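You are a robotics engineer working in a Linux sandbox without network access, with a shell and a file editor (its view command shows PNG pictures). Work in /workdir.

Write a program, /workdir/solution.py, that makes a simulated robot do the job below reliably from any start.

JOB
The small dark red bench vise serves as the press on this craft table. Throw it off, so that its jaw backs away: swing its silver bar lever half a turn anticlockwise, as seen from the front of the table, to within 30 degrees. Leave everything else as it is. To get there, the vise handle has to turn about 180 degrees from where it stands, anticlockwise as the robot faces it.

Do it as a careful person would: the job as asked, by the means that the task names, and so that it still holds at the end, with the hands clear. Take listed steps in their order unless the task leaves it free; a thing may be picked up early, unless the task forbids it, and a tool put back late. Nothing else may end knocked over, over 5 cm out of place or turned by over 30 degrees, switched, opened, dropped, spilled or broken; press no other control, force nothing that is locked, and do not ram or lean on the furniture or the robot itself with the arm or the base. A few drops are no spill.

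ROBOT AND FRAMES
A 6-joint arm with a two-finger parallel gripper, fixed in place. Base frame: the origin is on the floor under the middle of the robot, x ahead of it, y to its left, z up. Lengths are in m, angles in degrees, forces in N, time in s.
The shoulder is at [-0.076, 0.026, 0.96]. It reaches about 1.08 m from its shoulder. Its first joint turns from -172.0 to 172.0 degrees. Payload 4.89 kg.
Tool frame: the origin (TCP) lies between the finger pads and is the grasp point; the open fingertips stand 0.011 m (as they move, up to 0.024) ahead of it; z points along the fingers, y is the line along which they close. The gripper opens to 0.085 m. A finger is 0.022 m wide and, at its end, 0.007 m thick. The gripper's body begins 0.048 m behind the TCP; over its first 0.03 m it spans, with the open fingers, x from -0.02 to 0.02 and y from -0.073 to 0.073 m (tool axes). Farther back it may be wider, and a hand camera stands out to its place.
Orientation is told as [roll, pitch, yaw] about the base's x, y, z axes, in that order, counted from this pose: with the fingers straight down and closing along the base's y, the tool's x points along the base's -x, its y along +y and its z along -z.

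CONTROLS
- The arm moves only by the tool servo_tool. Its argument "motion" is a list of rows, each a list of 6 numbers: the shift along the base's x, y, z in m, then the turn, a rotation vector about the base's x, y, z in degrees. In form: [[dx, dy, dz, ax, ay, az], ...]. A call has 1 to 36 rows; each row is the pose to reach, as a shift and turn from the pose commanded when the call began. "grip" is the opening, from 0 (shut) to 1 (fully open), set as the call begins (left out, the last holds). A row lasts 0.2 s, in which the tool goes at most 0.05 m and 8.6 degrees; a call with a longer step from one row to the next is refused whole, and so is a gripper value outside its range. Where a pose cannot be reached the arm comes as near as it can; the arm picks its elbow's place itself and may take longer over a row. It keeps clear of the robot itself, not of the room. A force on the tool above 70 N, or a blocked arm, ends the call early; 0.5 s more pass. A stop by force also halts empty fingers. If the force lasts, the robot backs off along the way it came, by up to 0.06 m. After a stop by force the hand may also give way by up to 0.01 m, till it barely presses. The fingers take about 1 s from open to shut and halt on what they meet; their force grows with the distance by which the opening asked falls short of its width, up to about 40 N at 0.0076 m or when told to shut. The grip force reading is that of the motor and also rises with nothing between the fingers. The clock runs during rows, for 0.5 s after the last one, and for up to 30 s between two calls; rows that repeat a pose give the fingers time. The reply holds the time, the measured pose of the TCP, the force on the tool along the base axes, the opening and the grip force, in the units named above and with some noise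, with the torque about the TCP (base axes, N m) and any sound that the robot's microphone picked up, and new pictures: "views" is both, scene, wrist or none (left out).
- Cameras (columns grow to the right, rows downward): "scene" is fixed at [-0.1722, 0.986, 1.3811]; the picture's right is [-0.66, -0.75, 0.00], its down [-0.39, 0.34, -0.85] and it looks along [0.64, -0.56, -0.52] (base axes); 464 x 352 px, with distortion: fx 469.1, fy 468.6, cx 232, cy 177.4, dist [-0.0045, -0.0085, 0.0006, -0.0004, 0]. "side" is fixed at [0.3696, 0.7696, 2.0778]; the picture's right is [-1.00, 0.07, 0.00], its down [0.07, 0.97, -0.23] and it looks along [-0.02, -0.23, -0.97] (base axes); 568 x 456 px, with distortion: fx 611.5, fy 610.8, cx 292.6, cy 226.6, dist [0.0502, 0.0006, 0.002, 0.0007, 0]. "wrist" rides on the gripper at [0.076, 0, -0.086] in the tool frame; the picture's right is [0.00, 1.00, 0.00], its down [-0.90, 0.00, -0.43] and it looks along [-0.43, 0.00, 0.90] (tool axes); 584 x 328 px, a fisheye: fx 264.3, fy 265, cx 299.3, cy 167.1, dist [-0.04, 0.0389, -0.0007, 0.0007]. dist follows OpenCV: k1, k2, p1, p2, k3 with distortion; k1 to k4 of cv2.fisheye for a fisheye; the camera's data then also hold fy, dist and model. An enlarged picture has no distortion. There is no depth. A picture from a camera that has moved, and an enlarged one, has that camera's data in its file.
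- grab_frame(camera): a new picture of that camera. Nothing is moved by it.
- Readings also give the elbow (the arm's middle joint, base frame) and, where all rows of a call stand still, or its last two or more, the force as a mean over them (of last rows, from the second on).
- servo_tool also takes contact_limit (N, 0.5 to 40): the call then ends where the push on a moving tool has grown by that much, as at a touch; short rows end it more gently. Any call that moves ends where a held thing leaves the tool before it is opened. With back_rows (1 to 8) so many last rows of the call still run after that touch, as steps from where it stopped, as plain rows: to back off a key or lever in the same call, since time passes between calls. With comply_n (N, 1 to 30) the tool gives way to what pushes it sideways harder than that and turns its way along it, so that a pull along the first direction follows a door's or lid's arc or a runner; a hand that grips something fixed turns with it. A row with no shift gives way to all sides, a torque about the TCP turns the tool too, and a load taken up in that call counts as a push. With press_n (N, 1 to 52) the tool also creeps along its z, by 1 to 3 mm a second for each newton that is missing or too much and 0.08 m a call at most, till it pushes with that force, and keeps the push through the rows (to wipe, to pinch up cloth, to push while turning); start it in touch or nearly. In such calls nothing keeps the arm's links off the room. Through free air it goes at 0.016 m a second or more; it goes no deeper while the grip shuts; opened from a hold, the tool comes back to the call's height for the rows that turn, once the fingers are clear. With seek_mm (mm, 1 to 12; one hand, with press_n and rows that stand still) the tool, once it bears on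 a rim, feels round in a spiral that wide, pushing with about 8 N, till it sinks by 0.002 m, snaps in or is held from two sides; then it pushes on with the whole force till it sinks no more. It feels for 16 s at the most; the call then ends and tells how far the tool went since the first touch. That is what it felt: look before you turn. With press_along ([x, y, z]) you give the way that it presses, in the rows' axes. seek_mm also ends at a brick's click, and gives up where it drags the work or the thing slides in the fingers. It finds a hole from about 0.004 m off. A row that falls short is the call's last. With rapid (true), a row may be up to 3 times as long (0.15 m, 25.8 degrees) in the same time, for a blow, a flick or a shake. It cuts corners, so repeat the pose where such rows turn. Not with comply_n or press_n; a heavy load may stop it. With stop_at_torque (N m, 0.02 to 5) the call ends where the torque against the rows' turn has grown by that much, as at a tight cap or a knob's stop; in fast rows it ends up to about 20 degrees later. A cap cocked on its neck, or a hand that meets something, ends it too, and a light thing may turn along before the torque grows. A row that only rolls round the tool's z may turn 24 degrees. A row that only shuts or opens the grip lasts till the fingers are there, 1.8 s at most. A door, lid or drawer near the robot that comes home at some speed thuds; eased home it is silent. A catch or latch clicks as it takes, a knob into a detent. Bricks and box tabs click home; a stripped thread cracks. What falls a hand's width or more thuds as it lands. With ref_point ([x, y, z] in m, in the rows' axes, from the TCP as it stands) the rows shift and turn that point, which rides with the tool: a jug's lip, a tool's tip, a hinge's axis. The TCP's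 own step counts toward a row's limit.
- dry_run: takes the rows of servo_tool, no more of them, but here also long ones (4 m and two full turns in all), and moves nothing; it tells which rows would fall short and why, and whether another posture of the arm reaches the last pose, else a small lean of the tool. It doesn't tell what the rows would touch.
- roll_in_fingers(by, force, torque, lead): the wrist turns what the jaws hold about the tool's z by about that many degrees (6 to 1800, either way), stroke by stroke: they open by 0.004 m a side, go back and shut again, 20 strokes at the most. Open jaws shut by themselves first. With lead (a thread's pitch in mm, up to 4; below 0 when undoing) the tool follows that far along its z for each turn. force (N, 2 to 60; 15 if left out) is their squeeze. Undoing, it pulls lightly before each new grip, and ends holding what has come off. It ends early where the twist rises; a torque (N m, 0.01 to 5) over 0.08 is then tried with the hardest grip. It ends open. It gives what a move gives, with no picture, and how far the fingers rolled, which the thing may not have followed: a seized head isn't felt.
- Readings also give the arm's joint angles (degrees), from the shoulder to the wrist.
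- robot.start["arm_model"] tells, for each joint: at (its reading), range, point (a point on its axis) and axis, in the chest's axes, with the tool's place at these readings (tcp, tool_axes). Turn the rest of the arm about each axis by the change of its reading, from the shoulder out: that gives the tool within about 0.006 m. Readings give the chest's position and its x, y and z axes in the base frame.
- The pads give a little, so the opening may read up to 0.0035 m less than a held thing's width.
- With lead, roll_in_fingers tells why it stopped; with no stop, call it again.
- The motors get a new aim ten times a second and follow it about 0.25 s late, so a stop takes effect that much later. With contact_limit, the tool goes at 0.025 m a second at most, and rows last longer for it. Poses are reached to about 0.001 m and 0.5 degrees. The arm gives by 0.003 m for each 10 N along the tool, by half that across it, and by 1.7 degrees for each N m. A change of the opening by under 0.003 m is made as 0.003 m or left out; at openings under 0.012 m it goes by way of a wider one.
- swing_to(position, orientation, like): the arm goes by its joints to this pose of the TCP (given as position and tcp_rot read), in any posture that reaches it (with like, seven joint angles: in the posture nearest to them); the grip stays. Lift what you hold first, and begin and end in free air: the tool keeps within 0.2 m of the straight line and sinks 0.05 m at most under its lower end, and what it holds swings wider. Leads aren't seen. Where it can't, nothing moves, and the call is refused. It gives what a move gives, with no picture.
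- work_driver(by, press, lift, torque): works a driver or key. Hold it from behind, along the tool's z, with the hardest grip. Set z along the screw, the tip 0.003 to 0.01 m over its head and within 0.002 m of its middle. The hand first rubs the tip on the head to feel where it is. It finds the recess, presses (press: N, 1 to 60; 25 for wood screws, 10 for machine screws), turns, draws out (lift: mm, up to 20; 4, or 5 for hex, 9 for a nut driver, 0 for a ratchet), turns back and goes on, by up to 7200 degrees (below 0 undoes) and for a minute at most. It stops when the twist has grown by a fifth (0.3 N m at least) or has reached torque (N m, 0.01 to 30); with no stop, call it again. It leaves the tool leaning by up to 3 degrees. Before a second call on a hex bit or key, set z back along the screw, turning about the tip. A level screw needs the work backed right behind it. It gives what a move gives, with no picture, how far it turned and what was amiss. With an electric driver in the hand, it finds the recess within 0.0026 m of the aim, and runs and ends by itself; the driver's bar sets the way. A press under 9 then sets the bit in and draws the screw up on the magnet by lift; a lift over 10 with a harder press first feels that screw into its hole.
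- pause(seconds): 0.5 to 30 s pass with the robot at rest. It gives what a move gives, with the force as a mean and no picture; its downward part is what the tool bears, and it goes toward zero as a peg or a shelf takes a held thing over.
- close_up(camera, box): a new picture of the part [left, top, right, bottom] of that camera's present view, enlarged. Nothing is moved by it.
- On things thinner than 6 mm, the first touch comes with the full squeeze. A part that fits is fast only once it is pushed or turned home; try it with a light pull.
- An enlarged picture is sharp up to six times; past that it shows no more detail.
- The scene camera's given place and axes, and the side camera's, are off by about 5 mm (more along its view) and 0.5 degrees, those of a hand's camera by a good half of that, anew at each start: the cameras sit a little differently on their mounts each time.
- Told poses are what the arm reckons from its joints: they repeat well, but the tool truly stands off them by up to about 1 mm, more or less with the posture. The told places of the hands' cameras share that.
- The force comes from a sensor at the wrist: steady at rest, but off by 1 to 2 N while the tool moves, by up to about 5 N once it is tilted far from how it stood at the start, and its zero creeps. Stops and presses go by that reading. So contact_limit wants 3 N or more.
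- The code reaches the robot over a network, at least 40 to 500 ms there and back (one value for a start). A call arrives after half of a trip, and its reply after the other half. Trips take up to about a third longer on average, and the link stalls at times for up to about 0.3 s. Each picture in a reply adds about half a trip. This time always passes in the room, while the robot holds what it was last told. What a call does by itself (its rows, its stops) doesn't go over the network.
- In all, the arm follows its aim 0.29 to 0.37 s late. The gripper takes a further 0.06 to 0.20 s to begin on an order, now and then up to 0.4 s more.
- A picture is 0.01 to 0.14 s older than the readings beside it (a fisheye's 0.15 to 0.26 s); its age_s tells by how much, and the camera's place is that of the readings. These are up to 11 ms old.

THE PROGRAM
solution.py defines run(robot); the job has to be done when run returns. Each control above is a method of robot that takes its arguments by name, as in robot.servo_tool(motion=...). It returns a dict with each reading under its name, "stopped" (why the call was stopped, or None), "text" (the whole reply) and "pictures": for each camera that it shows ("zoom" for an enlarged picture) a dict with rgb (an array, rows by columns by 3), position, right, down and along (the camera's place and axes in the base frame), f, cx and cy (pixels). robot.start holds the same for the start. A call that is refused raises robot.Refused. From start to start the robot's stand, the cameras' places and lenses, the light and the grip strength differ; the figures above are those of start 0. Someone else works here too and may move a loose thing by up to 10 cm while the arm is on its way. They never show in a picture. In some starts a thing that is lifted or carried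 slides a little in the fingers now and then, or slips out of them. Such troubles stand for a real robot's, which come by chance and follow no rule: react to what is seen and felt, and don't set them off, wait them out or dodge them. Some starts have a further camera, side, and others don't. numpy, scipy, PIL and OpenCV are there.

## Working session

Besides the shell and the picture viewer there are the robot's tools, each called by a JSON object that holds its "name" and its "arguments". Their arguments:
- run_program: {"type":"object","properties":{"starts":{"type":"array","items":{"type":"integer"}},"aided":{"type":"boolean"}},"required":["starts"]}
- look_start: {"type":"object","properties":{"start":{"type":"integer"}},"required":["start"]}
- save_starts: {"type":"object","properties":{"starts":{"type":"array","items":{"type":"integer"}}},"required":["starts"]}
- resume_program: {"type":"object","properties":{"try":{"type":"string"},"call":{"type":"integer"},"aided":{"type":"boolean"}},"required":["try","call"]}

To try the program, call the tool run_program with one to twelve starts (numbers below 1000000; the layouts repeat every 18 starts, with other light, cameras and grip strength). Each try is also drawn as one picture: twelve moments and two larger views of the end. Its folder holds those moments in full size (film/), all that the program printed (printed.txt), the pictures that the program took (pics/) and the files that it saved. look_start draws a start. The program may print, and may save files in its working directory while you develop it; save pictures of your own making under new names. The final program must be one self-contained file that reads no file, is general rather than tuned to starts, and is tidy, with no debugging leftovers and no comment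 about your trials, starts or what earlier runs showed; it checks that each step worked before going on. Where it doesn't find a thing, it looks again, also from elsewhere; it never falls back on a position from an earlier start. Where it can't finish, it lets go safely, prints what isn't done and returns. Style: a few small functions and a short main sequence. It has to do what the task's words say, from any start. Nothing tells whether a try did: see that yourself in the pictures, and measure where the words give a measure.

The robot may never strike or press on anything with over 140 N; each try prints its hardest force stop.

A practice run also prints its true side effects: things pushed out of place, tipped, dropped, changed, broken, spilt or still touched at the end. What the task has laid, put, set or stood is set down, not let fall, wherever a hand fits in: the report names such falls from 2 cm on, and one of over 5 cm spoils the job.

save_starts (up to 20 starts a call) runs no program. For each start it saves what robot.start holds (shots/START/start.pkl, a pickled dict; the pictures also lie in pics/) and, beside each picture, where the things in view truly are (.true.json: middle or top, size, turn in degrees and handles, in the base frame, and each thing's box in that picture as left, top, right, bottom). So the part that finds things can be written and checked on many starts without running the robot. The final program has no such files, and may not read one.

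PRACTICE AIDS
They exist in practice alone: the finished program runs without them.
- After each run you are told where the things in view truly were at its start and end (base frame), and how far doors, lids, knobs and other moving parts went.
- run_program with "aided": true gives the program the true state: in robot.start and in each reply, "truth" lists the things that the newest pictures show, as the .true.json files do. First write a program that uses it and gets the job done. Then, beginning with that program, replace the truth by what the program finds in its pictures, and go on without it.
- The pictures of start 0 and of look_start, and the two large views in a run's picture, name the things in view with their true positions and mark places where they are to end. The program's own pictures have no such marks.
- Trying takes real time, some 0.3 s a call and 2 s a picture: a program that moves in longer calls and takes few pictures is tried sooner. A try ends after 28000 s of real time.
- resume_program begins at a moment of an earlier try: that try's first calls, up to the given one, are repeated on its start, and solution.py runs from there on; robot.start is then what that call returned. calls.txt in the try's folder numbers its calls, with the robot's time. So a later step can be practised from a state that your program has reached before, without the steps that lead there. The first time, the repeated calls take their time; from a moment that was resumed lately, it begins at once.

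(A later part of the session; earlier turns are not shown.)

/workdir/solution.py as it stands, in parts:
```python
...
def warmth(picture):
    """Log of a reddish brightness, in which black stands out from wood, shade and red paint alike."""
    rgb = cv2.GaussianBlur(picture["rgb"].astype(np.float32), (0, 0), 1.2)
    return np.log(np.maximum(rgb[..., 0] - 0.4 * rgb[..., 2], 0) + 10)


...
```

```bash
cd /workdir && cat -n solution.py
```

```text
     1	"""Throw off the bench vise: swing its T-bar lever half a turn anticlockwise.
     2	
     3	The red body shows where to look. The wrist camera then triangulates the bar's two black
     4	end caps, and the shut fingertips push the bar round in strokes, with a look after each.
     5	
     6	Bar angles are in degrees as seen from the front of the vise: 0 right, 90 up, 180 left.
     7	"""
     8	from collections import namedtuple
     9	from itertools import combinations, product
    10	
    11	import cv2
    12	import numpy as np
    13	from scipy import ndimage
    14	from scipy.spatial.transform import Rotation
    15	
    16	TURN = 180.0            # degrees anticlockwise
    17	GOOD_ENOUGH = 10.0      # degrees; no further stroke is made within this
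    18	ALLOWED = 30.0          # degrees; the job's own tolerance
    19	
    20	CAP_SPAN = 0.068        # between the middles of the bar's end caps
    21	CAP_SIZE = 0.0105
    22	BENCH_HEIGHT = 0.8      # rough height of things on a work table, only for aiming the camera
    23	WOOD = np.array([1.25, 1.0, 0.7])   # the table's hue, against which a colour cast is taken out
    24	
    25	TIP_AHEAD = 0.024       # shut fingertips ahead of the TCP
    26	TILT = 25.0             # the fingers point this far forward of straight down
    27	PUSH_LIMIT = 15.0       # N
    28	RUN_UP = 14.0           # degrees behind the bar at which the fingertips come and go
    29	CLEAR = 0.085           # fingertips above the hub between strokes
    30	FAR, NEAR = 0.20, 0.13  # from the TCP to what the wrist camera looks at
    31	VIEWS = [(0, 0), (20, 80), (-20, 80), (-20, -80), (20, -80)]    # sideways lean, roll
    32	
    33	# Where the fingertips touch an arm of the bar from behind: (its angle, right, up) from the hub.
    34	# SWEEP pushes with the side of the fingers over the top, PRESS with their end down the left.
    35	SWEEP = np.array([(28, .052, .003), (45, .0455, .010), (60, .038, .017), (75, .029, .022),
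    36	                  (90, .0187, .025), (111, .004, .026), (125, -.004, .025), (145, -.015, .019)])
    37	PRESS = np.array([(110, -.005, .041), (125, -.015, .0375), (150, -.028, .0263), (165, -.033, .0172),
    38	                  (180, -.034, .007), (200, -.031, -.003), (218, -.029, -.012), (235, -.025, -.020)])
    39	SWEEP_FROM, PRESS_FROM = 42, 125    # the angles from which each takes an arm
    40	
    41	UP = np.array([0.0, 0.0, 1.0])
    42	FINGERS_DOWN = np.diag([-1.0, 1.0, -1.0])
    43	
    44	# axis points from the bar into the vise; mount is the wrist camera's offset in its own axes.
    45	Lever = namedtuple("Lever", "hub axis right angle mount")
    46	
    47	
    48	class Unfinished(Exception):
    49	    """A step did not work."""
    50	
    51	
    52	def unit(v):
    53	    return v / np.linalg.norm(v, axis=-1, keepdims=True)
    54	
    55	
    56	def level(v):
    57	    return unit(v * [1.0, 1.0, 0.0])
    58	
    59	
    60	def bar_difference(a, b):
    61	    """a - b for a bar that looks the same every half turn, in -90..90."""
    62	    return (a - b + 90) % 180 - 90
    63	
    64	
    65	def facing(direction, lean=0.0, roll=0.0):
    66	    """Tool axes with the fingers pointing down and forward along a level direction."""
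    67	    heading = Rotation.from_euler("z", np.arctan2(direction[1], direction[0]))
    68	    return (heading * Rotation.from_euler("XYZ", [lean, -TILT, roll], degrees=True)).as_matrix() @ FINGERS_DOWN
    69	
    70	
    71	class Hand:
    72	    """The robot's controls in terms of poses in the base frame."""
    73	
    74	    def __init__(self, robot):
    75	        self.robot = robot
    76	        self.note(robot.start)
    77	
    78	    def note(self, reply):
    79	        self.position = np.array(reply["position"])
    80	        self.axes = Rotation.from_euler("xyz", reply["tcp_rot"], degrees=True).as_matrix() @ FINGERS_DOWN
    81	        self.opening = reply["opening"]
    82	        self.stopped = reply["stopped"]
    83	
    84	    def servo(self, rows, **options):
    85	        """Send rows that all turn about one axis, in as many calls as they need."""
    86	        done = np.zeros(6)
    87	        for first in range(0, len(rows), 36):
    88	            part = rows[first:first + 36]
    89	            self.note(self.robot.servo_tool(motion=(part - done).tolist(), **options))
    90	            if self.stopped:
    91	                break
    92	            done = part[-1]
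    93	
    94	    def move(self, position, axes, **options):
    95	        """Go straight to a pose and settle; tells whether it was reached."""
    96	        shift = position - self.position
    97	        turn = Rotation.from_matrix(axes @ self.axes.T).as_rotvec(degrees=True)
    98	        steps = int(max(np.linalg.norm(shift) / 0.035, np.linalg.norm(turn) / 7)) + 1
    99	        shares = np.minimum(np.arange(1, steps + 3) / steps, 1)
   100	        self.servo(np.outer(shares, np.r_[shift, turn]), **options)
   101	        return not self.stopped and np.linalg.norm(position - self.position) < 0.004
   102	
   103	    def trace(self, points, **options):
   104	        """Go through closely spaced points without turning; tells whether nothing stopped it."""
   105	        self.servo(np.c_[np.array(points) - self.position, np.zeros((len(points), 3))], **options)
   106	        return not self.stopped
   107	
   108	    def look(self, target, axes, distance, **options):
   109	        """An enlarged wrist picture with the fingers pointing at the target."""
   110	        self.move(target - distance * axes[:, 2], axes, **options)
   111	        if self.stopped:
   112	            raise Unfinished(f"the hand met something on its way ({self.stopped})")
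   113	        return self.robot.close_up(camera="wrist", box=[170, 0, 430, 260])["pictures"]["zoom"]
   114	
   115	
   116	def camera_axes(picture):
   117	    return np.column_stack([picture["right"], picture["down"], picture["along"]])
   118	
   119	
   120	def rays(picture, pixels):
   121	    """Unit directions in the base frame through the given (column, row) pixels."""
   122	    matrix = np.array([[picture["f"], 0, picture["cx"]],
   123	                       [0, picture.get("fy", picture["f"]), picture["cy"]], [0, 0, 1]], float)
   124	    undistort = cv2.fisheye.undistortPoints if picture.get("model") == "fisheye" else cv2.undistortPoints
   125	    flat = undistort(np.array(pixels, float).reshape(-1, 1, 2), matrix,
   126	                     np.array(picture.get("dist", np.zeros(4)), float)).reshape(-1, 2)
   127	    return unit(flat @ np.array([picture["right"], picture["down"]]) + picture["along"])
   128	
   129	
   130	def is_red(rgb):
   131	    r, g, b = rgb.transpose(2, 0, 1)
   132	    return ndimage.binary_opening((r > 1.55 * g + 3) & (np.abs(g - b) < 0.25 * (r - g)))
   133	
   134	
   135	def red_patches(picture):
   136	    """Rough places of the sizeable red things in a picture, the largest first."""
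   137	    rgb = cv2.GaussianBlur(picture["rgb"].astype(np.float32), (0, 0), 1.0)
   138	    usual = np.median(rgb, axis=(0, 1)) + 1
   139	    red = is_red(rgb) | is_red(rgb * np.clip(WOOD * usual[1] / usual, 0.8, 1.25))
   140	    labels, count = ndimage.label(ndimage.binary_dilation(red, iterations=3))
   141	    patches = []
   142	    for label in range(1, count + 1):
   143	        rows, columns = np.nonzero(red & (labels == label))
   144	        ray = rays(picture, [columns.mean(), rows.mean()])[0]
   145	        distance = (picture["position"][2] - BENCH_HEIGHT) / max(-ray[2], 1e-3)
   146	        area = len(rows) * (distance / picture["f"]) ** 2
   147	        place = picture["position"] + distance * ray
   148	        if area > 3e-4 and 0.35 < np.linalg.norm(place[:2]) < 1.3:
   149	            patches.append((area, place))
   150	    return [place for _, place in sorted(patches, key=lambda patch: -patch[0])]
   151	
   152	
   153	def warmth(picture):
   154	    """Log of a reddish brightness, in which black stands out from wood, shade and red paint alike."""
   155	    rgb = cv2.GaussianBlur(picture["rgb"].astype(np.float32), (0, 0), 1.2)
   156	    return np.log(np.maximum(rgb[..., 0] - 0.4 * rgb[..., 2], 0) + 10)
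   157	
   158	
   159	def dark_spots(picture, target):
   160	    """Rays to the black spots that have the size of an end cap near the target."""
   161	    size = picture["f"] * CAP_SIZE / np.linalg.norm(target - picture["position"])
   162	
   163	    def disc(width):
   164	        return cv2.getStructuringElement(cv2.MORPH_ELLIPSE, (int(width * size) | 1,) * 2)
   165	
   166	    solid = cv2.morphologyEx(warmth(picture), cv2.MORPH_CLOSE, disc(0.4))
   167	    depth = cv2.morphologyEx(solid, cv2.MORPH_BLACKHAT, disc(2.0))
   168	    dark = (depth > 0.3) & (depth > 0.5 * cv2.dilate(depth, disc(1.5)))
   169	    count, labels, stats, middles = cv2.connectedComponentsWithStats(dark.astype(np.uint8))
   170	    wood = np.median(picture["rgb"], axis=(0, 1)) + 1
   171	    spots = []
   172	    for label in range(1, count):
   173	        _, _, width, height, area = stats[label]
   174	        if area > 0.3 * size ** 2 and max(width, height) < 1.9 * size:
   175	            red, _, blue = picture["rgb"][labels == label].mean(axis=0) / wood
   176	            if red < blue:
   177	                spots.append(middles[label])
   178	    return rays(picture, spots) if spots else np.empty((0, 3))
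   179	
   180	
   181	def triangulate(sightings, mount_prior):
   182	    """Points from their lists of (picture, ray), together with the camera's offset on its mount.
   183	
   184	    mount_prior is how firmly that offset is held to zero. Also gives by how much each ray misses.
   185	    """
   186	    unknowns = 3 * len(sightings) + 3
   187	    left, right = [mount_prior * np.eye(unknowns)[-3:]], [np.zeros(3)]
   188	    for index, seen in enumerate(sightings):
   189	        for picture, ray in seen:
   190	            across = np.eye(3) - np.outer(ray, ray)
   191	            block = np.zeros((3, unknowns))
   192	            block[:, 3 * index:3 * index + 3] = across
   193	            block[:, -3:] = -across @ camera_axes(picture)
   194	            left.append(block)
   195	            right.append(across @ picture["position"])
   196	    left, right = np.vstack(left), np.concatenate(right)
   197	    solution = np.linalg.lstsq(left, right, rcond=None)[0]
   198	    misses = np.linalg.norm((left @ solution - right).reshape(-1, 3)[1:], axis=1)
   199	    return solution[:-3].reshape(-1, 3), solution[-3:], misses
   200	
   201	
   202	def matched_spots(pictures, target):
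   203	    """The black spots near the target that three views or more agree on: (place, [(picture, ray)])."""
   204	    spots = [dark_spots(picture, target) for picture in pictures]
   205	    groups = {}
   206	    for i, j in combinations(range(len(pictures)), 2):
   207	        for first, second in product(spots[i], spots[j]):
   208	            (point,), _, misses = triangulate([[(pictures[i], first), (pictures[j], second)]], 10.0)
   209	            if misses.max() > 0.006 or np.linalg.norm(point - target) > 0.2:
   210	                continue
   211	            gaps = [np.linalg.norm(np.cross(seen, point - picture["position"]), axis=1)
   212	                    for picture, seen in zip(pictures, spots)]
   213	            groups[tuple((k, gap.argmin()) for k, gap in enumerate(gaps) if np.any(gap < 0.012))] = point
   214	    return [(point, [(pictures[k], spots[k][n]) for k, n in group])
   215	            for group, point in groups.items() if len(group) >= 3]
   216	
   217	
   218	def fit_caps(first, second):
   219	    """triangulate for two spots, leaving out stray rays while each keeps three."""
   220	    while True:
   221	        caps, mount, misses = triangulate([first, second], 0.2)
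   222	        worst = misses.argmax()
   223	        if misses[worst] < 0.0015 or len(first if worst < len(first) else second) == 3:
   224	            return caps, mount, misses
   225	        first, second = ([ray for k, ray in enumerate(seen, offset) if k != worst]
   226	                         for seen, offset in ((first, 0), (second, len(first))))
   227	
   228	
   229	def fit_lever(pictures, target):
   230	    """The lever as two black spots a bar's length apart in front of a red body, or None."""
   231	    reds = [place for picture in pictures for place in red_patches(picture)[:1]]
   232	    fits = []
   233	    for (here, first), (there, second) in combinations(matched_spots(pictures, target), 2):
   234	        if np.linalg.norm(here - there) > 2 * CAP_SPAN:
   235	            continue
   236	        caps, mount, misses = fit_caps(first, second)
   237	        hub, bar = caps.mean(axis=0), caps[0] - caps[1]
   238	        body = [place for place in reds if 0.05 < np.linalg.norm(place - hub) < 0.18]
   239	        well_seen = len(misses) >= 8 and misses.mean() < 0.0009
   240	        if not body or not well_seen or abs(np.linalg.norm(bar) - CAP_SPAN) > 0.005:
   241	            continue
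   242	        inward, bar = level(np.mean(body, axis=0) - hub), unit(bar)
   243	        if abs(inward @ bar) > 0.4:
   244	            continue
   245	        axis = level(inward - (inward @ bar) * bar)
   246	        right = np.cross(axis, UP)
   247	        angle = np.degrees(np.arctan2(bar @ UP, bar @ right))
   248	        fits.append((len(misses), -misses.mean(), Lever(hub, axis, right, angle, mount)))
   249	    return max(fits, key=lambda fit: fit[:2])[2] if fits else None
   250	
   251	
   252	def survey(hand, target, direction, distance):
   253	    """Look at the target from all the views; gives the lever found there, or None."""
   254	    pictures = [hand.look(target, facing(direction, *view), distance, grip=1) for view in VIEWS]
   255	    return fit_lever(pictures, target)
   256	
   257	
   258	def red_places(hand):
   259	    """Places worth a closer look: from the fixed cameras, then from a sweep of the wrist camera."""
   260	    for camera, picture in hand.robot.start["pictures"].items():
   261	        if camera != "wrist":
   262	            yield from red_patches(picture)[:1]
   263	    bearing = np.arctan2(hand.position[1], hand.position[0])
   264	    for swing in np.radians([0, 40, 0, -40]):
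   265	        outward = np.array([np.cos(bearing + swing), np.sin(bearing + swing), 0])
   266	        if hand.move(0.6 * outward + (BENCH_HEIGHT + 0.3) * UP, facing(outward), grip=1):
   267	            yield from red_patches(hand.robot.grab_frame(camera="wrist")["pictures"]["wrist"])[:1]
   268	
   269	
   270	def find_lever(hand):
   271	    """The lever at the first red place where a far and a near survey agree on it."""
   272	    for place in red_places(hand):
   273	        rough = survey(hand, place - 0.06 * level(place), level(place), FAR)
   274	        lever = rough and survey(hand, rough.hub, rough.axis, NEAR)
   275	        if lever and np.linalg.norm(lever.hub - rough.hub) < 0.01:
   276	            return lever
   277	    raise Unfinished("the vise's lever was not found")
   278	
   279	
   280	def bar_angle(picture, lever):
   281	    """The angle (0..180) at which both ends of the bar are black in the picture, or None."""
   282	    angles = np.arange(360)
   283	    along = np.outer(np.cos(np.radians(angles)), lever.right) + np.outer(np.sin(np.radians(angles)), UP)
   284	    seen = lever.hub + CAP_SPAN / 2 * along - picture["position"] - camera_axes(picture) @ lever.mount
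   285	    scale = picture["f"] / (seen @ picture["along"])
   286	    ring = ndimage.map_coordinates(warmth(picture), [picture["cy"] + scale * (seen @ picture["down"]),
   287	                                                         picture["cx"] + scale * (seen @ picture["right"])],
   288	                                   order=1, mode="nearest")
   289	    lighter_end = np.maximum(ring[:180], ring[180:])
   290	    depth = np.median(lighter_end) - lighter_end
   291	    darkest = ndimage.gaussian_filter1d(depth, 5, mode="wrap").argmax()
   292	    offsets = bar_difference(angles[:180], darkest)
   293	    dark = depth > 0.5 * depth.max()
   294	    if depth.max() < 0.4 or np.abs(offsets[dark]).max() > 25:
   295	        return None
   296	    return darkest + offsets[dark].mean()
   297	
   298	
   299	def read_angle(hand, lever):
   300	    """The bar's angle from the first view that shows it clearly."""
   301	    for view in VIEWS:
   302	        angle = bar_angle(hand.look(lever.hub, facing(lever.axis, *view), NEAR, grip=0), lever)
   303	        if angle is not None:
   304	            return angle
   305	    raise Unfinished("the lever's angle can't be seen")
   306	
   307	
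   308	def push_bar(hand, lever, angle, wanted):
   309	    """One stroke of up to `wanted` degrees (clockwise if negative); gives the turn it aimed for."""
   310	    sense = np.sign(wanted)
   311	    begin = (sense * angle - SWEEP_FROM) % 180 + SWEEP_FROM
   312	    track = SWEEP if begin < PRESS_FROM else PRESS
   313	    end = min(begin + abs(wanted), track[-1, 0])
   314	    axes = facing(lever.axis)
   315	
   316	    def behind(arm):
   317	        right, up = (np.interp(arm, track[:, 0], track[:, k]) for k in (1, 2))
   318	        tip = lever.hub + sense * right * lever.right + up * UP + 0.003 * lever.axis
   319	        return tip - TIP_AHEAD * axes[:, 2]
   320	
   321	    def above(point):
   322	        return np.r_[point[:2], lever.hub[2] + CLEAR - TIP_AHEAD * axes[2, 2]]
   323	
   324	    arms = np.linspace(begin - RUN_UP, end, 30)
   325	    arc = np.array([behind(arm) for arm in arms])
   326	    if not hand.move(above(arc[0]), axes, grip=0) or hand.opening > 0.004:
   327	        raise Unfinished("the shut fingers did not get over the lever")
   328	    reached = begin
   329	    if hand.trace(np.linspace(hand.position, arc[0], 12)[1:], contact_limit=PUSH_LIMIT):
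   330	        hand.trace(arc, contact_limit=PUSH_LIMIT)
   331	        reached = arms[np.linalg.norm(arc - hand.position, axis=1).argmin()]
   332	        hand.trace([behind(max(reached - back, arms[0])) for back in np.linspace(0, RUN_UP, 4)[1:]])
   333	    hand.move(above(hand.position), axes)
   334	    return sense * max(reached - begin, 0)
   335	
   336	
   337	def swing_lever(hand, lever):
   338	    """Push and look in turns until the half turn is made; gives the turn as it was seen."""
   339	    angle, turned, idle = read_angle(hand, lever), 0.0, 0
   340	    if abs(bar_difference(angle, lever.angle)) > 15:
   341	        raise Unfinished("the views of the lever don't agree")
   342	    for _ in range(8):
   343	        if abs(TURN - turned) < GOOD_ENOUGH or idle == 3:
   344	            break
   345	        expected = push_bar(hand, lever, angle, TURN - turned)
   346	        before, angle = angle, read_angle(hand, lever)
   347	        # Of the turns that look alike, take the one between none and the one aimed for.
   348	        step = expected / 2 + bar_difference(angle, before + expected / 2)
   349	        turned += step
   350	        idle = idle + 1 if abs(step) < 4 else 0
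   351	        if 0 < idle < 3:
   352	            lever = survey(hand, lever.hub, lever.axis, NEAR) or lever
   353	    return turned
   354	
   355	
   356	def run(robot):
   357	    hand = Hand(robot)
   358	    try:
   359	        lever = find_lever(hand)
   360	        turned = swing_lever(hand, lever)
   361	        if abs(TURN - turned) > ALLOWED:
   362	            raise Unfinished(f"the lever turned {turned:.0f} of {TURN:.0f} degrees")
   363	        print(f"Done: the lever turned {turned:.0f} degrees anticlockwise.")
   364	    except (Unfinished, robot.Refused) as trouble:
   365	        print(f"Not done, the vise is not thrown off: {trouble}.")
   366	    hand.move(hand.position - 0.08 * hand.axes[:, 2], hand.axes)
```

```bash
cd /workdir && python3 - <<'E'
s=open('solution.py').read()
old=s[s.index('    ring = ndimage.map_coordinates('):s.index('    lighter_end =')]
new='''    rows = picture["cy"] + scale * (seen @ picture["down"])
    columns = picture["cx"] + scale * (seen @ picture["right"])
    ring = ndimage.map_coordinates(warmth(picture), [rows, columns], order=1, mode="nearest")
'''
open('solution.py','w').write(s.replace(old,new))
E
python3 -m py_compile solution.py && sed -n 278,300p solution.py && cp solution.py dev/v2.py
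```

```text
def bar_angle(picture, lever):
    """The angle (0..180) at which both ends of the bar are black in the picture, or None."""
    angles = np.arange(360)
    along = np.outer(np.cos(np.radians(angles)), lever.right) + np.outer(np.sin(np.radians(angles)), UP)
    seen = lever.hub + CAP_SPAN / 2 * along - picture["position"] - camera_axes(picture) @ lever.mount
    scale = picture["f"] / (seen @ picture["along"])
    rows = picture["cy"] + scale * (seen @ picture["down"])
    columns = picture["cx"] + scale * (seen @ picture["right"])
    ring = ndimage.map_coordinates(warmth(picture), [rows, columns], order=1, mode="nearest")
    lighter_end = np.maximum(ring[:180], ring[180:])
    depth = np.median(lighter_end) - lighter_end
    darkest = ndimage.gaussian_filter1d(depth, 5, mode="wrap").argmax()
    offsets = bar_difference(angles[:180], darkest)
    dark = depth > 0.5 * depth.max()
    if depth.max() < 0.4 or np.abs(offsets[dark]).max() > 25:
        return None
    return darkest + offsets[dark].mean()


def read_angle(hand, lever):
    """The bar's angle from the first view that shows it clearly."""
```

{"name": "run_program", "arguments": {"starts": [4001,4002,4003,4004,4005,4006,4007,4008,4009,4010,4011,4012]}}

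```text
start 4001: the program ran to its end; ended at 93 s after 44 calls; force stops 0; side effects: none; picture: runs/012_start4001/film.png
truly, at the start (base frame, m): vise handle middle [0.751, 0.637, 0.824], turned to 0.0 degrees (shut -1440.0, open 3720.0)
truly, at the end (base frame, m): vise handle middle [0.749, 0.636, 0.824], turned to -181.0 degrees (shut -1440.0, open 3720.0); wooden block middle [0.689, 0.682, 0.8], turned -35.0 degrees; vise jaw middle [0.802, 0.688, 0.824], slid to -0.0015 (shut 0.031, open -0.012); craft stick middle [0.817, 0.605, 0.781], turned 43.0 degrees; craft stick middle [0.831, 0.596, 0.781], turned 44.0 degrees; wooden cube middle [0.821, 0.708, 0.822], turned -45.0 degrees; craft stick middle [0.839, 0.582, 0.781], turned 46.0 degrees; craft stick middle [0.853, 0.573, 0.781], turned 47.0 degrees; blank card tag middle [0.877, 0.502, 0.78], turned -42.0 degrees; rubber stamp middle [0.919, 0.566, 0.818], turned -40.0 degrees; short dowel middle [0.7, 0.802, 0.784], turned 41.0 degrees; short dowel middle [0.682, 0.812, 0.784], turned 44.0 degrees; short dowel middle [0.663, 0.822, 0.784], turned 47.0 degrees; wooden disc middle [0.571, 0.826, 0.785], turned -45.0 degrees; sanding disc middle [1.037, 0.641, 0.86], turned to 0.0 degrees (shut 0.0, open 360.0); ink pad middle [1.029, 0.449, 0.788], turned -45.0 degrees
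truly, parts that move: vise handle turns from -1440 (shut) to 3720 (open) degrees: 0 at the start, -181 to 0 on the way, -181 at the end; vise jaw slides from 31 (shut) to -12 (open) mm: 0 at the start, -1.5 to 0 on the way, -1.5 at the end; sanding disc turns from 0 (shut) to 360 (open) degrees: 0 at the start, 0 to 0 on the way, 0 at the end; turntable plate turns from 0 (shut) to 360 (open) degrees: -0 at the start, -0 to -0 on the way, -0 at the end
Done: the lever turned 182 degrees anticlockwise.

start 4002: the program ran to its end; ended at 91 s after 44 calls; force stops 0; side effects: none; picture: runs/012_start4002/film.png
truly, at the start (base frame, m): vise handle middle [0.68, 0.638, 0.824], turned to 0.0 degrees (shut -1440.0, open 3720.0)
truly, at the end (base frame, m): vise handle middle [0.679, 0.637, 0.824], turned to -177.3 degrees (shut -1440.0, open 3720.0); wooden block middle [0.618, 0.683, 0.8], turned -35.0 degrees; vise jaw middle [0.731, 0.689, 0.824], slid to -0.0015 (shut 0.031, open -0.012); craft stick middle [0.746, 0.605, 0.781], turned 43.0 degrees; craft stick middle [0.76, 0.596, 0.781], turned 45.0 degrees; wooden cube middle [0.75, 0.708, 0.822], turned -45.0 degrees; craft stick middle [0.768, 0.582, 0.781], turned 46.0 degrees; craft stick middle [0.783, 0.574, 0.781], turned 48.0 degrees; blank card tag middle [0.806, 0.502, 0.78], turned -42.0 degrees; rubber stamp middle [0.848, 0.566, 0.818], turned -40.0 degrees; short dowel middle [0.629, 0.802, 0.784], turned 41.0 degrees; short dowel middle [0.611, 0.812, 0.784], turned 44.0 degrees; short dowel middle [0.592, 0.822, 0.784], turned 47.0 degrees; wooden disc middle [0.5, 0.826, 0.785], turned -45.0 degrees; sanding disc middle [0.966, 0.641, 0.86], turned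 to 0.0 degrees (shut 0.0, open 360.0); ink pad middle [0.958, 0.449, 0.788], turned -45.0 degrees
truly, parts that move: vise handle turns from -1440 (shut) to 3720 (open) degrees: 0 at the start, -177.3 to 0 on the way, -177.3 at the end; vise jaw slides from 31 (shut) to -12 (open) mm: 0 at the start, -1.5 to 0 on the way, -1.5 at the end; sanding disc turns from 0 (shut) to 360 (open) degrees: 0 at the start, 0 to 0 on the way, 0 at the end
Done: the lever turned 178 degrees anticlockwise.

start 4003: the program ran to its end; ended at 94 s after 44 calls; force stops 0; side effects: none; picture: runs/012_start4003/film.png
truly, at the start (base frame, m): vise handle middle [0.751, 0.708, 0.824], turned to 0.0 degrees (shut -1440.0, open 3720.0)
truly, at the end (base frame, m): vise handle middle [0.75, 0.707, 0.824], turned to -179.1 degrees (shut -1440.0, open 3720.0); wooden block middle [0.689, 0.753, 0.8], turned -35.0 degrees; vise jaw middle [0.802, 0.759, 0.824], slid to -0.0015 (shut 0.031, open -0.012); craft stick middle [0.817, 0.675, 0.781], turned 43.0 degrees; craft stick middle [0.831, 0.667, 0.781], turned 44.0 degrees; wooden cube middle [0.821, 0.779, 0.822], turned -45.0 degrees; craft stick middle [0.839, 0.653, 0.781], turned 46.0 degrees; craft stick middle [0.853, 0.644, 0.781], turned 47.0 degrees; blank card tag middle [0.877, 0.573, 0.78], turned -42.0 degrees; rubber stamp middle [0.919, 0.636, 0.818], turned -40.0 degrees; short dowel middle [0.7, 0.873, 0.784], turned 41.0 degrees; short dowel middle [0.682, 0.882, 0.784], turned 44.0 degrees; short dowel middle [0.663, 0.892, 0.784], turned 47.0 degrees; wooden disc middle [0.571, 0.897, 0.785], turned -45.0 degrees; sanding disc middle [1.037, 0.711, 0.86], turned to 0.0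 degrees (shut 0.0, open 360.0); ink pad middle [1.029, 0.52, 0.788], turned -45.0 degrees
truly, parts that move: vise handle turns from -1440 (shut) to 3720 (open) degrees: 0 at the start, -179.1 to 0 on the way, -179.1 at the end; vise jaw slides from 31 (shut) to -12 (open) mm: 0 at the start, -1.5 to 0 on the way, -1.5 at the end; sanding disc turns from 0 (shut) to 360 (open) degrees: 0 at the start, 0 to 0 on the way, 0 at the end; turntable plate turns from 0 (shut) to 360 (open) degrees: -0 at the start, -0 to -0 on the way, -0 at the end
Done: the lever turned 181 degrees anticlockwise.

start 4004: the program ran to its end; ended at 101 s after 44 calls; force stops 0; side effects: none; picture: runs/012_start4004/film.png
truly, at the start (base frame, m): vise handle middle [0.751, 0.637, 0.824], turned to 0.0 degrees (shut -1440.0, open 3720.0)
truly, at the end (base frame, m): vise handle middle [0.749, 0.636, 0.824], turned to -179.5 degrees (shut -1440.0, open 3720.0); wooden block middle [0.689, 0.682, 0.8], turned -35.0 degrees; vise jaw middle [0.802, 0.688, 0.824], slid to -0.0015 (shut 0.031, open -0.012); craft stick middle [0.817, 0.605, 0.781], turned 43.0 degrees; craft stick middle [0.831, 0.596, 0.781], turned 44.0 degrees; wooden cube middle [0.821, 0.708, 0.822], turned -45.0 degrees; craft stick middle [0.839, 0.582, 0.781], turned 46.0 degrees; craft stick middle [0.853, 0.573, 0.781], turned 47.0 degrees; blank card tag middle [0.877, 0.502, 0.78], turned -42.0 degrees; rubber stamp middle [0.919, 0.566, 0.818], turned -40.0 degrees; short dowel middle [0.7, 0.802, 0.784], turned 41.0 degrees; short dowel middle [0.682, 0.812, 0.784], turned 44.0 degrees; short dowel middle [0.663, 0.822, 0.784], turned 47.0 degrees; wooden disc middle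 [0.571, 0.826, 0.785], turned -45.0 degrees; sanding disc middle [1.037, 0.641, 0.86], turned to 0.0 degrees (shut 0.0, open 360.0); ink pad middle [1.029, 0.449, 0.788], turned -45.0 degrees
truly, parts that move: vise handle turns from -1440 (shut) to 3720 (open) degrees: 0 at the start, -179.5 to 0 on the way, -179.5 at the end; vise jaw slides from 31 (shut) to -12 (open) mm: 0 at the start, -1.5 to 0 on the way, -1.5 at the end; sanding disc turns from 0 (shut) to 360 (open) degrees: 0 at the start, 0 to 0 on the way, 0 at the end
Done: the lever turned 180 degrees anticlockwise.

start 4005: the program ran to its end; ended at 90 s after 44 calls; force stops 0; side effects: none; picture: runs/012_start4005/film.png
truly, at the start (base frame, m): vise handle middle [0.68, 0.637, 0.824], turned to 0.0 degrees (shut -1440.0, open 3720.0)
truly, at the end (base frame, m): vise handle middle [0.679, 0.636, 0.824], turned to -180.2 degrees (shut -1440.0, open 3720.0); wooden block middle [0.619, 0.682, 0.8], turned -35.0 degrees; vise jaw middle [0.731, 0.688, 0.824], slid to -0.0015 (shut 0.031, open -0.012); craft stick middle [0.746, 0.605, 0.781], turned 43.0 degrees; craft stick middle [0.76, 0.596, 0.781], turned 44.0 degrees; wooden cube middle [0.75, 0.708, 0.822], turned -45.0 degrees; craft stick middle [0.769, 0.582, 0.781], turned 46.0 degrees; craft stick middle [0.783, 0.573, 0.781], turned 47.0 degrees; blank card tag middle [0.806, 0.502, 0.78], turned -42.0 degrees; rubber stamp middle [0.849, 0.566, 0.818], turned -40.0 degrees; short dowel middle [0.629, 0.802, 0.784], turned 41.0 degrees; short dowel middle [0.611, 0.812, 0.784], turned 44.0 degrees; short dowel middle [0.593, 0.822, 0.784], turned 47.0 degrees; wooden disc middle [0.501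, 0.826, 0.785], turned -45.0 degrees; sanding disc middle [0.966, 0.641, 0.86], turned to 0.0 degrees (shut 0.0, open 360.0); ink pad middle [0.958, 0.449, 0.788], turned -45.0 degrees
truly, parts that move: vise handle turns from -1440 (shut) to 3720 (open) degrees: 0 at the start, -180.2 to 0 on the way, -180.2 at the end; vise jaw slides from 31 (shut) to -12 (open) mm: 0 at the start, -1.5 to 0 on the way, -1.5 at the end; turntable plate turns from 0 (shut) to 360 (open) degrees: -0 at the start, -0 to -0 on the way, -0 at the end; sanding disc turns from 0 (shut) to 360 (open) degrees: 0 at the start, 0 to 0 on the way, 0 at the end
Done: the lever turned 180 degrees anticlockwise.

start 4006: the program ran to its end; ended at 101 s after 44 calls; force stops 0; side effects: none; picture: runs/012_start4006/film.png
truly, at the start (base frame, m): vise handle middle [0.75, 0.708, 0.824], turned to 0.0 degrees (shut -1440.0, open 3720.0)
truly, at the end (base frame, m): vise handle middle [0.749, 0.707, 0.824], turned to -177.1 degrees (shut -1440.0, open 3720.0); wooden block middle [0.689, 0.753, 0.8], turned -35.0 degrees; vise jaw middle [0.801, 0.759, 0.824], slid to -0.0015 (shut 0.031, open -0.012); craft stick middle [0.816, 0.676, 0.781], turned 43.0 degrees; craft stick middle [0.831, 0.667, 0.781], turned 45.0 degrees; wooden cube middle [0.821, 0.779, 0.822], turned -45.0 degrees; craft stick middle [0.839, 0.653, 0.781], turned 46.0 degrees; craft stick middle [0.853, 0.645, 0.781], turned 48.0 degrees; blank card tag middle [0.877, 0.573, 0.78], turned -42.0 degrees; rubber stamp middle [0.919, 0.637, 0.818], turned -40.0 degrees; short dowel middle [0.7, 0.873, 0.784], turned 41.0 degrees; short dowel middle [0.681, 0.883, 0.784], turned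 44.0 degrees; short dowel middle [0.663, 0.893, 0.784], turned 47.0 degrees; wooden disc middle [0.571, 0.897, 0.785], turned -45.0 degrees; sanding disc middle [1.036, 0.712, 0.86], turned to 0.0 degrees (shut 0.0, open 360.0); ink pad middle [1.028, 0.52, 0.788], turned -45.0 degrees
truly, parts that move: vise handle turns from -1440 (shut) to 3720 (open) degrees: 0 at the start, -177.1 to 0 on the way, -177.1 at the end; vise jaw slides from 31 (shut) to -12 (open) mm: 0 at the start, -1.5 to 0 on the way, -1.5 at the end; sanding disc turns from 0 (shut) to 360 (open) degrees: 0 at the start, 0 to 0 on the way, 0 at the end; turntable plate turns from 0 (shut) to 360 (open) degrees: -0 at the start, -0 to -0 on the way, -0 at the end
Done: the lever turned 179 degrees anticlockwise.

start 4007: the program ran to its end; ended at 93 s after 44 calls; force stops 0; side effects: none; picture: runs/012_start4007/film.png
truly, at the start (base frame, m): vise handle middle [0.751, 0.637, 0.824], turned to 0.0 degrees (shut -1440.0, open 3720.0)
truly, at the end (base frame, m): vise handle middle [0.75, 0.636, 0.824], turned to -178.7 degrees (shut -1440.0, open 3720.0); wooden block middle [0.689, 0.682, 0.8], turned -35.0 degrees; vise jaw middle [0.802, 0.688, 0.824], slid to -0.0015 (shut 0.031, open -0.012); craft stick middle [0.817, 0.605, 0.781], turned 43.0 degrees; craft stick middle [0.831, 0.596, 0.781], turned 44.0 degrees; wooden cube middle [0.821, 0.708, 0.822], turned -45.0 degrees; craft stick middle [0.839, 0.582, 0.781], turned 46.0 degrees; craft stick middle [0.853, 0.573, 0.781], turned 47.0 degrees; blank card tag middle [0.877, 0.502, 0.78], turned -42.0 degrees; rubber stamp middle [0.919, 0.566, 0.818], turned -40.0 degrees; short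 dowel middle [0.7, 0.802, 0.784], turned 41.0 degrees; short dowel middle [0.682, 0.812, 0.784], turned 44.0 degrees; short dowel middle [0.663, 0.822, 0.784], turned 47.0 degrees; wooden disc middle [0.571, 0.826, 0.785], turned -45.0 degrees; sanding disc middle [1.037, 0.641, 0.86], turned to 0.0 degrees (shut 0.0, open 360.0); ink pad middle [1.029, 0.449, 0.788], turned -45.0 degrees
truly, parts that move: vise handle turns from -1440 (shut) to 3720 (open) degrees: 0 at the start, -178.7 to 0 on the way, -178.7 at the end; vise jaw slides from 31 (shut) to -12 (open) mm: 0 at the start, -1.5 to 0 on the way, -1.5 at the end; sanding disc turns from 0 (shut) to 360 (open) degrees: 0 at the start, 0 to 0 on the way, 0 at the end
Done: the lever turned 180 degrees anticlockwise.

start 4008: the program ran to its end; ended at 92 s after 44 calls; force stops 0; side effects: none; picture: runs/012_start4008/film.png
truly, at the start (base frame, m): vise handle middle [0.68, 0.637, 0.824], turned to 0.0 degrees (shut -1440.0, open 3720.0)
truly, at the end (base frame, m): vise handle middle [0.679, 0.636, 0.824], turned to -177.5 degrees (shut -1440.0, open 3720.0); wooden block middle [0.619, 0.682, 0.8], turned -35.0 degrees; vise jaw middle [0.731, 0.688, 0.824], slid to -0.0015 (shut 0.031, open -0.012); craft stick middle [0.746, 0.605, 0.781], turned 43.0 degrees; craft stick middle [0.76, 0.596, 0.781], turned 44.0 degrees; wooden cube middle [0.75, 0.708, 0.822], turned -45.0 degrees; craft stick middle [0.769, 0.582, 0.781], turned 46.0 degrees; craft stick middle [0.783, 0.573, 0.781], turned 47.0 degrees; blank card tag middle [0.806, 0.502, 0.78], turned -42.0 degrees; rubber stamp middle [0.849, 0.566, 0.818], turned -40.0 degrees; short dowel middle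 [0.629, 0.802, 0.784], turned 41.0 degrees; short dowel middle [0.611, 0.812, 0.784], turned 44.0 degrees; short dowel middle [0.593, 0.822, 0.784], turned 47.0 degrees; wooden disc middle [0.501, 0.826, 0.785], turned -45.0 degrees; sanding disc middle [0.966, 0.641, 0.86], turned to 0.0 degrees (shut 0.0, open 360.0); ink pad middle [0.958, 0.449, 0.788], turned -45.0 degrees
truly, parts that move: vise handle turns from -1440 (shut) to 3720 (open) degrees: 0 at the start, -177.6 to 0 on the way, -177.5 at the end; vise jaw slides from 31 (shut) to -12 (open) mm: 0 at the start, -1.5 to 0 on the way, -1.5 at the end; sanding disc turns from 0 (shut) to 360 (open) degrees: 0 at the start, 0 to 0 on the way, 0 at the end
Done: the lever turned 178 degrees anticlockwise.

start 4009: the program ran to its end; ended at 102 s after 44 calls; force stops 0; side effects: none; picture: runs/012_start4009/film.png
truly, at the start (base frame, m): vise handle middle [0.751, 0.708, 0.824], turned to 0.0 degrees (shut -1440.0, open 3720.0)
truly, at the end (base frame, m): vise handle middle [0.75, 0.707, 0.824], turned to -178.1 degrees (shut -1440.0, open 3720.0); wooden block middle [0.689, 0.753, 0.8], turned -35.0 degrees; vise jaw middle [0.802, 0.759, 0.824], slid to -0.0015 (shut 0.031, open -0.012); craft stick middle [0.817, 0.675, 0.781], turned 43.0 degrees; craft stick middle [0.831, 0.667, 0.781], turned 44.0 degrees; wooden cube middle [0.821, 0.779, 0.822], turned -45.0 degrees; craft stick middle [0.839, 0.653, 0.781], turned 46.0 degrees; craft stick middle [0.853, 0.644, 0.781], turned 47.0 degrees; blank card tag middle [0.877, 0.573, 0.78], turned -42.0 degrees; rubber stamp middle [0.919, 0.636, 0.818], turned -40.0 degrees; short dowel middle [0.7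, 0.873, 0.784], turned 41.0 degrees; short dowel middle [0.682, 0.882, 0.784], turned 44.0 degrees; short dowel middle [0.663, 0.892, 0.784], turned 47.0 degrees; wooden disc middle [0.571, 0.897, 0.785], turned -45.0 degrees; sanding disc middle [1.037, 0.711, 0.86], turned to 0.0 degrees (shut 0.0, open 360.0); ink pad middle [1.029, 0.52, 0.788], turned -45.0 degrees
truly, parts that move: vise handle turns from -1440 (shut) to 3720 (open) degrees: 0 at the start, -178.1 to 0 on the way, -178.1 at the end; vise jaw slides from 31 (shut) to -12 (open) mm: 0 at the start, -1.5 to 0 on the way, -1.5 at the end; sanding disc turns from 0 (shut) to 360 (open) degrees: 0 at the start, 0 to 0 on the way, 0 at the end
Done: the lever turned 180 degrees anticlockwise.

start 4010: the program ran to its end; ended at 97 s after 44 calls; force stops 0; side effects: none; picture: runs/012_start4010/film.png
truly, at the start (base frame, m): vise handle middle [0.75, 0.638, 0.824], turned to 0.0 degrees (shut -1440.0, open 3720.0)
truly, at the end (base frame, m): vise handle middle [0.749, 0.637, 0.824], turned to -177.0 degrees (shut -1440.0, open 3720.0); wooden block middle [0.689, 0.683, 0.8], turned -35.0 degrees; vise jaw middle [0.801, 0.689, 0.824], slid to -0.0015 (shut 0.031, open -0.012); craft stick middle [0.816, 0.605, 0.781], turned 43.0 degrees; craft stick middle [0.831, 0.596, 0.781], turned 45.0 degrees; wooden cube middle [0.821, 0.708, 0.822], turned -45.0 degrees; craft stick middle [0.839, 0.582, 0.781], turned 46.0 degrees; craft stick middle [0.853, 0.574, 0.781], turned 48.0 degrees; blank card tag middle [0.877, 0.502, 0.78], turned -42.0 degrees; rubber stamp middle [0.919, 0.566, 0.818], turned -40.0 degrees; short dowel middle [0.7, 0.802,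 0.784], turned 41.0 degrees; short dowel middle [0.681, 0.812, 0.784], turned 44.0 degrees; short dowel middle [0.663, 0.822, 0.784], turned 47.0 degrees; wooden disc middle [0.571, 0.826, 0.785], turned -45.0 degrees; sanding disc middle [1.036, 0.641, 0.86], turned to 0.0 degrees (shut 0.0, open 360.0); ink pad middle [1.028, 0.449, 0.788], turned -45.0 degrees
truly, parts that move: vise handle turns from -1440 (shut) to 3720 (open) degrees: 0 at the start, -177 to 0 on the way, -177 at the end; vise jaw slides from 31 (shut) to -12 (open) mm: 0 at the start, -1.5 to 0 on the way, -1.5 at the end; sanding disc turns from 0 (shut) to 360 (open) degrees: 0 at the start, 0 to 0 on the way, 0 at the end
Done: the lever turned 178 degrees anticlockwise.

start 4011: the program ran to its end; ended at 102 s after 44 calls; force stops 0; side effects: none; picture: runs/012_start4011/film.png
truly, at the start (base frame, m): vise handle middle [0.751, 0.708, 0.824], turned to 0.0 degrees (shut -1440.0, open 3720.0)
truly, at the end (base frame, m): vise handle middle [0.75, 0.707, 0.824], turned to -177.4 degrees (shut -1440.0, open 3720.0); wooden block middle [0.689, 0.753, 0.8], turned -35.0 degrees; vise jaw middle [0.802, 0.759, 0.824], slid to -0.0015 (shut 0.031, open -0.012); craft stick middle [0.817, 0.675, 0.781], turned 43.0 degrees; craft stick middle [0.831, 0.667, 0.781], turned 44.0 degrees; wooden cube middle [0.821, 0.779, 0.822], turned -45.0 degrees; craft stick middle [0.839, 0.653, 0.781], turned 46.0 degrees; craft stick middle [0.853, 0.644, 0.781], turned 47.0 degrees; blank card tag middle [0.877, 0.573, 0.78], turned -42.0 degrees; rubber stamp middle [0.919, 0.636, 0.818], turned -40.0 degrees; short dowel middle [0.7, 0.873, 0.784], turned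 41.0 degrees; short dowel middle [0.682, 0.882, 0.784], turned 44.0 degrees; short dowel middle [0.663, 0.892, 0.784], turned 47.0 degrees; wooden disc middle [0.571, 0.897, 0.785], turned -45.0 degrees; sanding disc middle [1.037, 0.711, 0.86], turned to 0.0 degrees (shut 0.0, open 360.0); ink pad middle [1.029, 0.52, 0.788], turned -45.0 degrees
truly, parts that move: vise handle turns from -1440 (shut) to 3720 (open) degrees: 0 at the start, -177.4 to 0 on the way, -177.4 at the end; vise jaw slides from 31 (shut) to -12 (open) mm: 0 at the start, -1.5 to 0 on the way, -1.5 at the end; sanding disc turns from 0 (shut) to 360 (open) degrees: 0 at the start, 0 to 0 on the way, 0 at the end
Done: the lever turned 179 degrees anticlockwise.

start 4012: the program ran to its end; ended at 98 s after 44 calls; force stops 0; side effects: none; picture: runs/012_start4012/film.png
truly, at the start (base frame, m): vise handle middle [0.751, 0.637, 0.824], turned to 0.0 degrees (shut -1440.0, open 3720.0)
truly, at the end (base frame, m): vise handle middle [0.75, 0.636, 0.824], turned to -179.0 degrees (shut -1440.0, open 3720.0); wooden block middle [0.689, 0.682, 0.8], turned -35.0 degrees; vise jaw middle [0.802, 0.688, 0.824], slid to -0.0015 (shut 0.031, open -0.012); craft stick middle [0.817, 0.605, 0.781], turned 43.0 degrees; craft stick middle [0.831, 0.596, 0.781], turned 44.0 degrees; wooden cube middle [0.821, 0.708, 0.822], turned -45.0 degrees; craft stick middle [0.839, 0.582, 0.781], turned 46.0 degrees; craft stick middle [0.853, 0.573, 0.781], turned 47.0 degrees; blank card tag middle [0.877, 0.502, 0.78], turned -42.0 degrees; rubber stamp middle [0.919, 0.566, 0.818], turned -40.0 degrees; short dowel middle [0.7, 0.802, 0.784], turned 41.0 degrees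; short dowel middle [0.682, 0.812, 0.784], turned 44.0 degrees; short dowel middle [0.663, 0.822, 0.784], turned 47.0 degrees; wooden disc middle [0.571, 0.826, 0.785], turned -45.0 degrees; sanding disc middle [1.037, 0.641, 0.86], turned to 0.0 degrees (shut 0.0, open 360.0); ink pad middle [1.029, 0.449, 0.788], turned -45.0 degrees
truly, parts that move: vise handle turns from -1440 (shut) to 3720 (open) degrees: 0 at the start, -179 to 0 on the way, -179 at the end; vise jaw slides from 31 (shut) to -12 (open) mm: 0 at the start, -1.5 to 0 on the way, -1.5 at the end; sanding disc turns from 0 (shut) to 360 (open) degrees: 0 at the start, 0 to 0 on the way, 0 at the end
Done: the lever turned 180 degrees anticlockwise.
```

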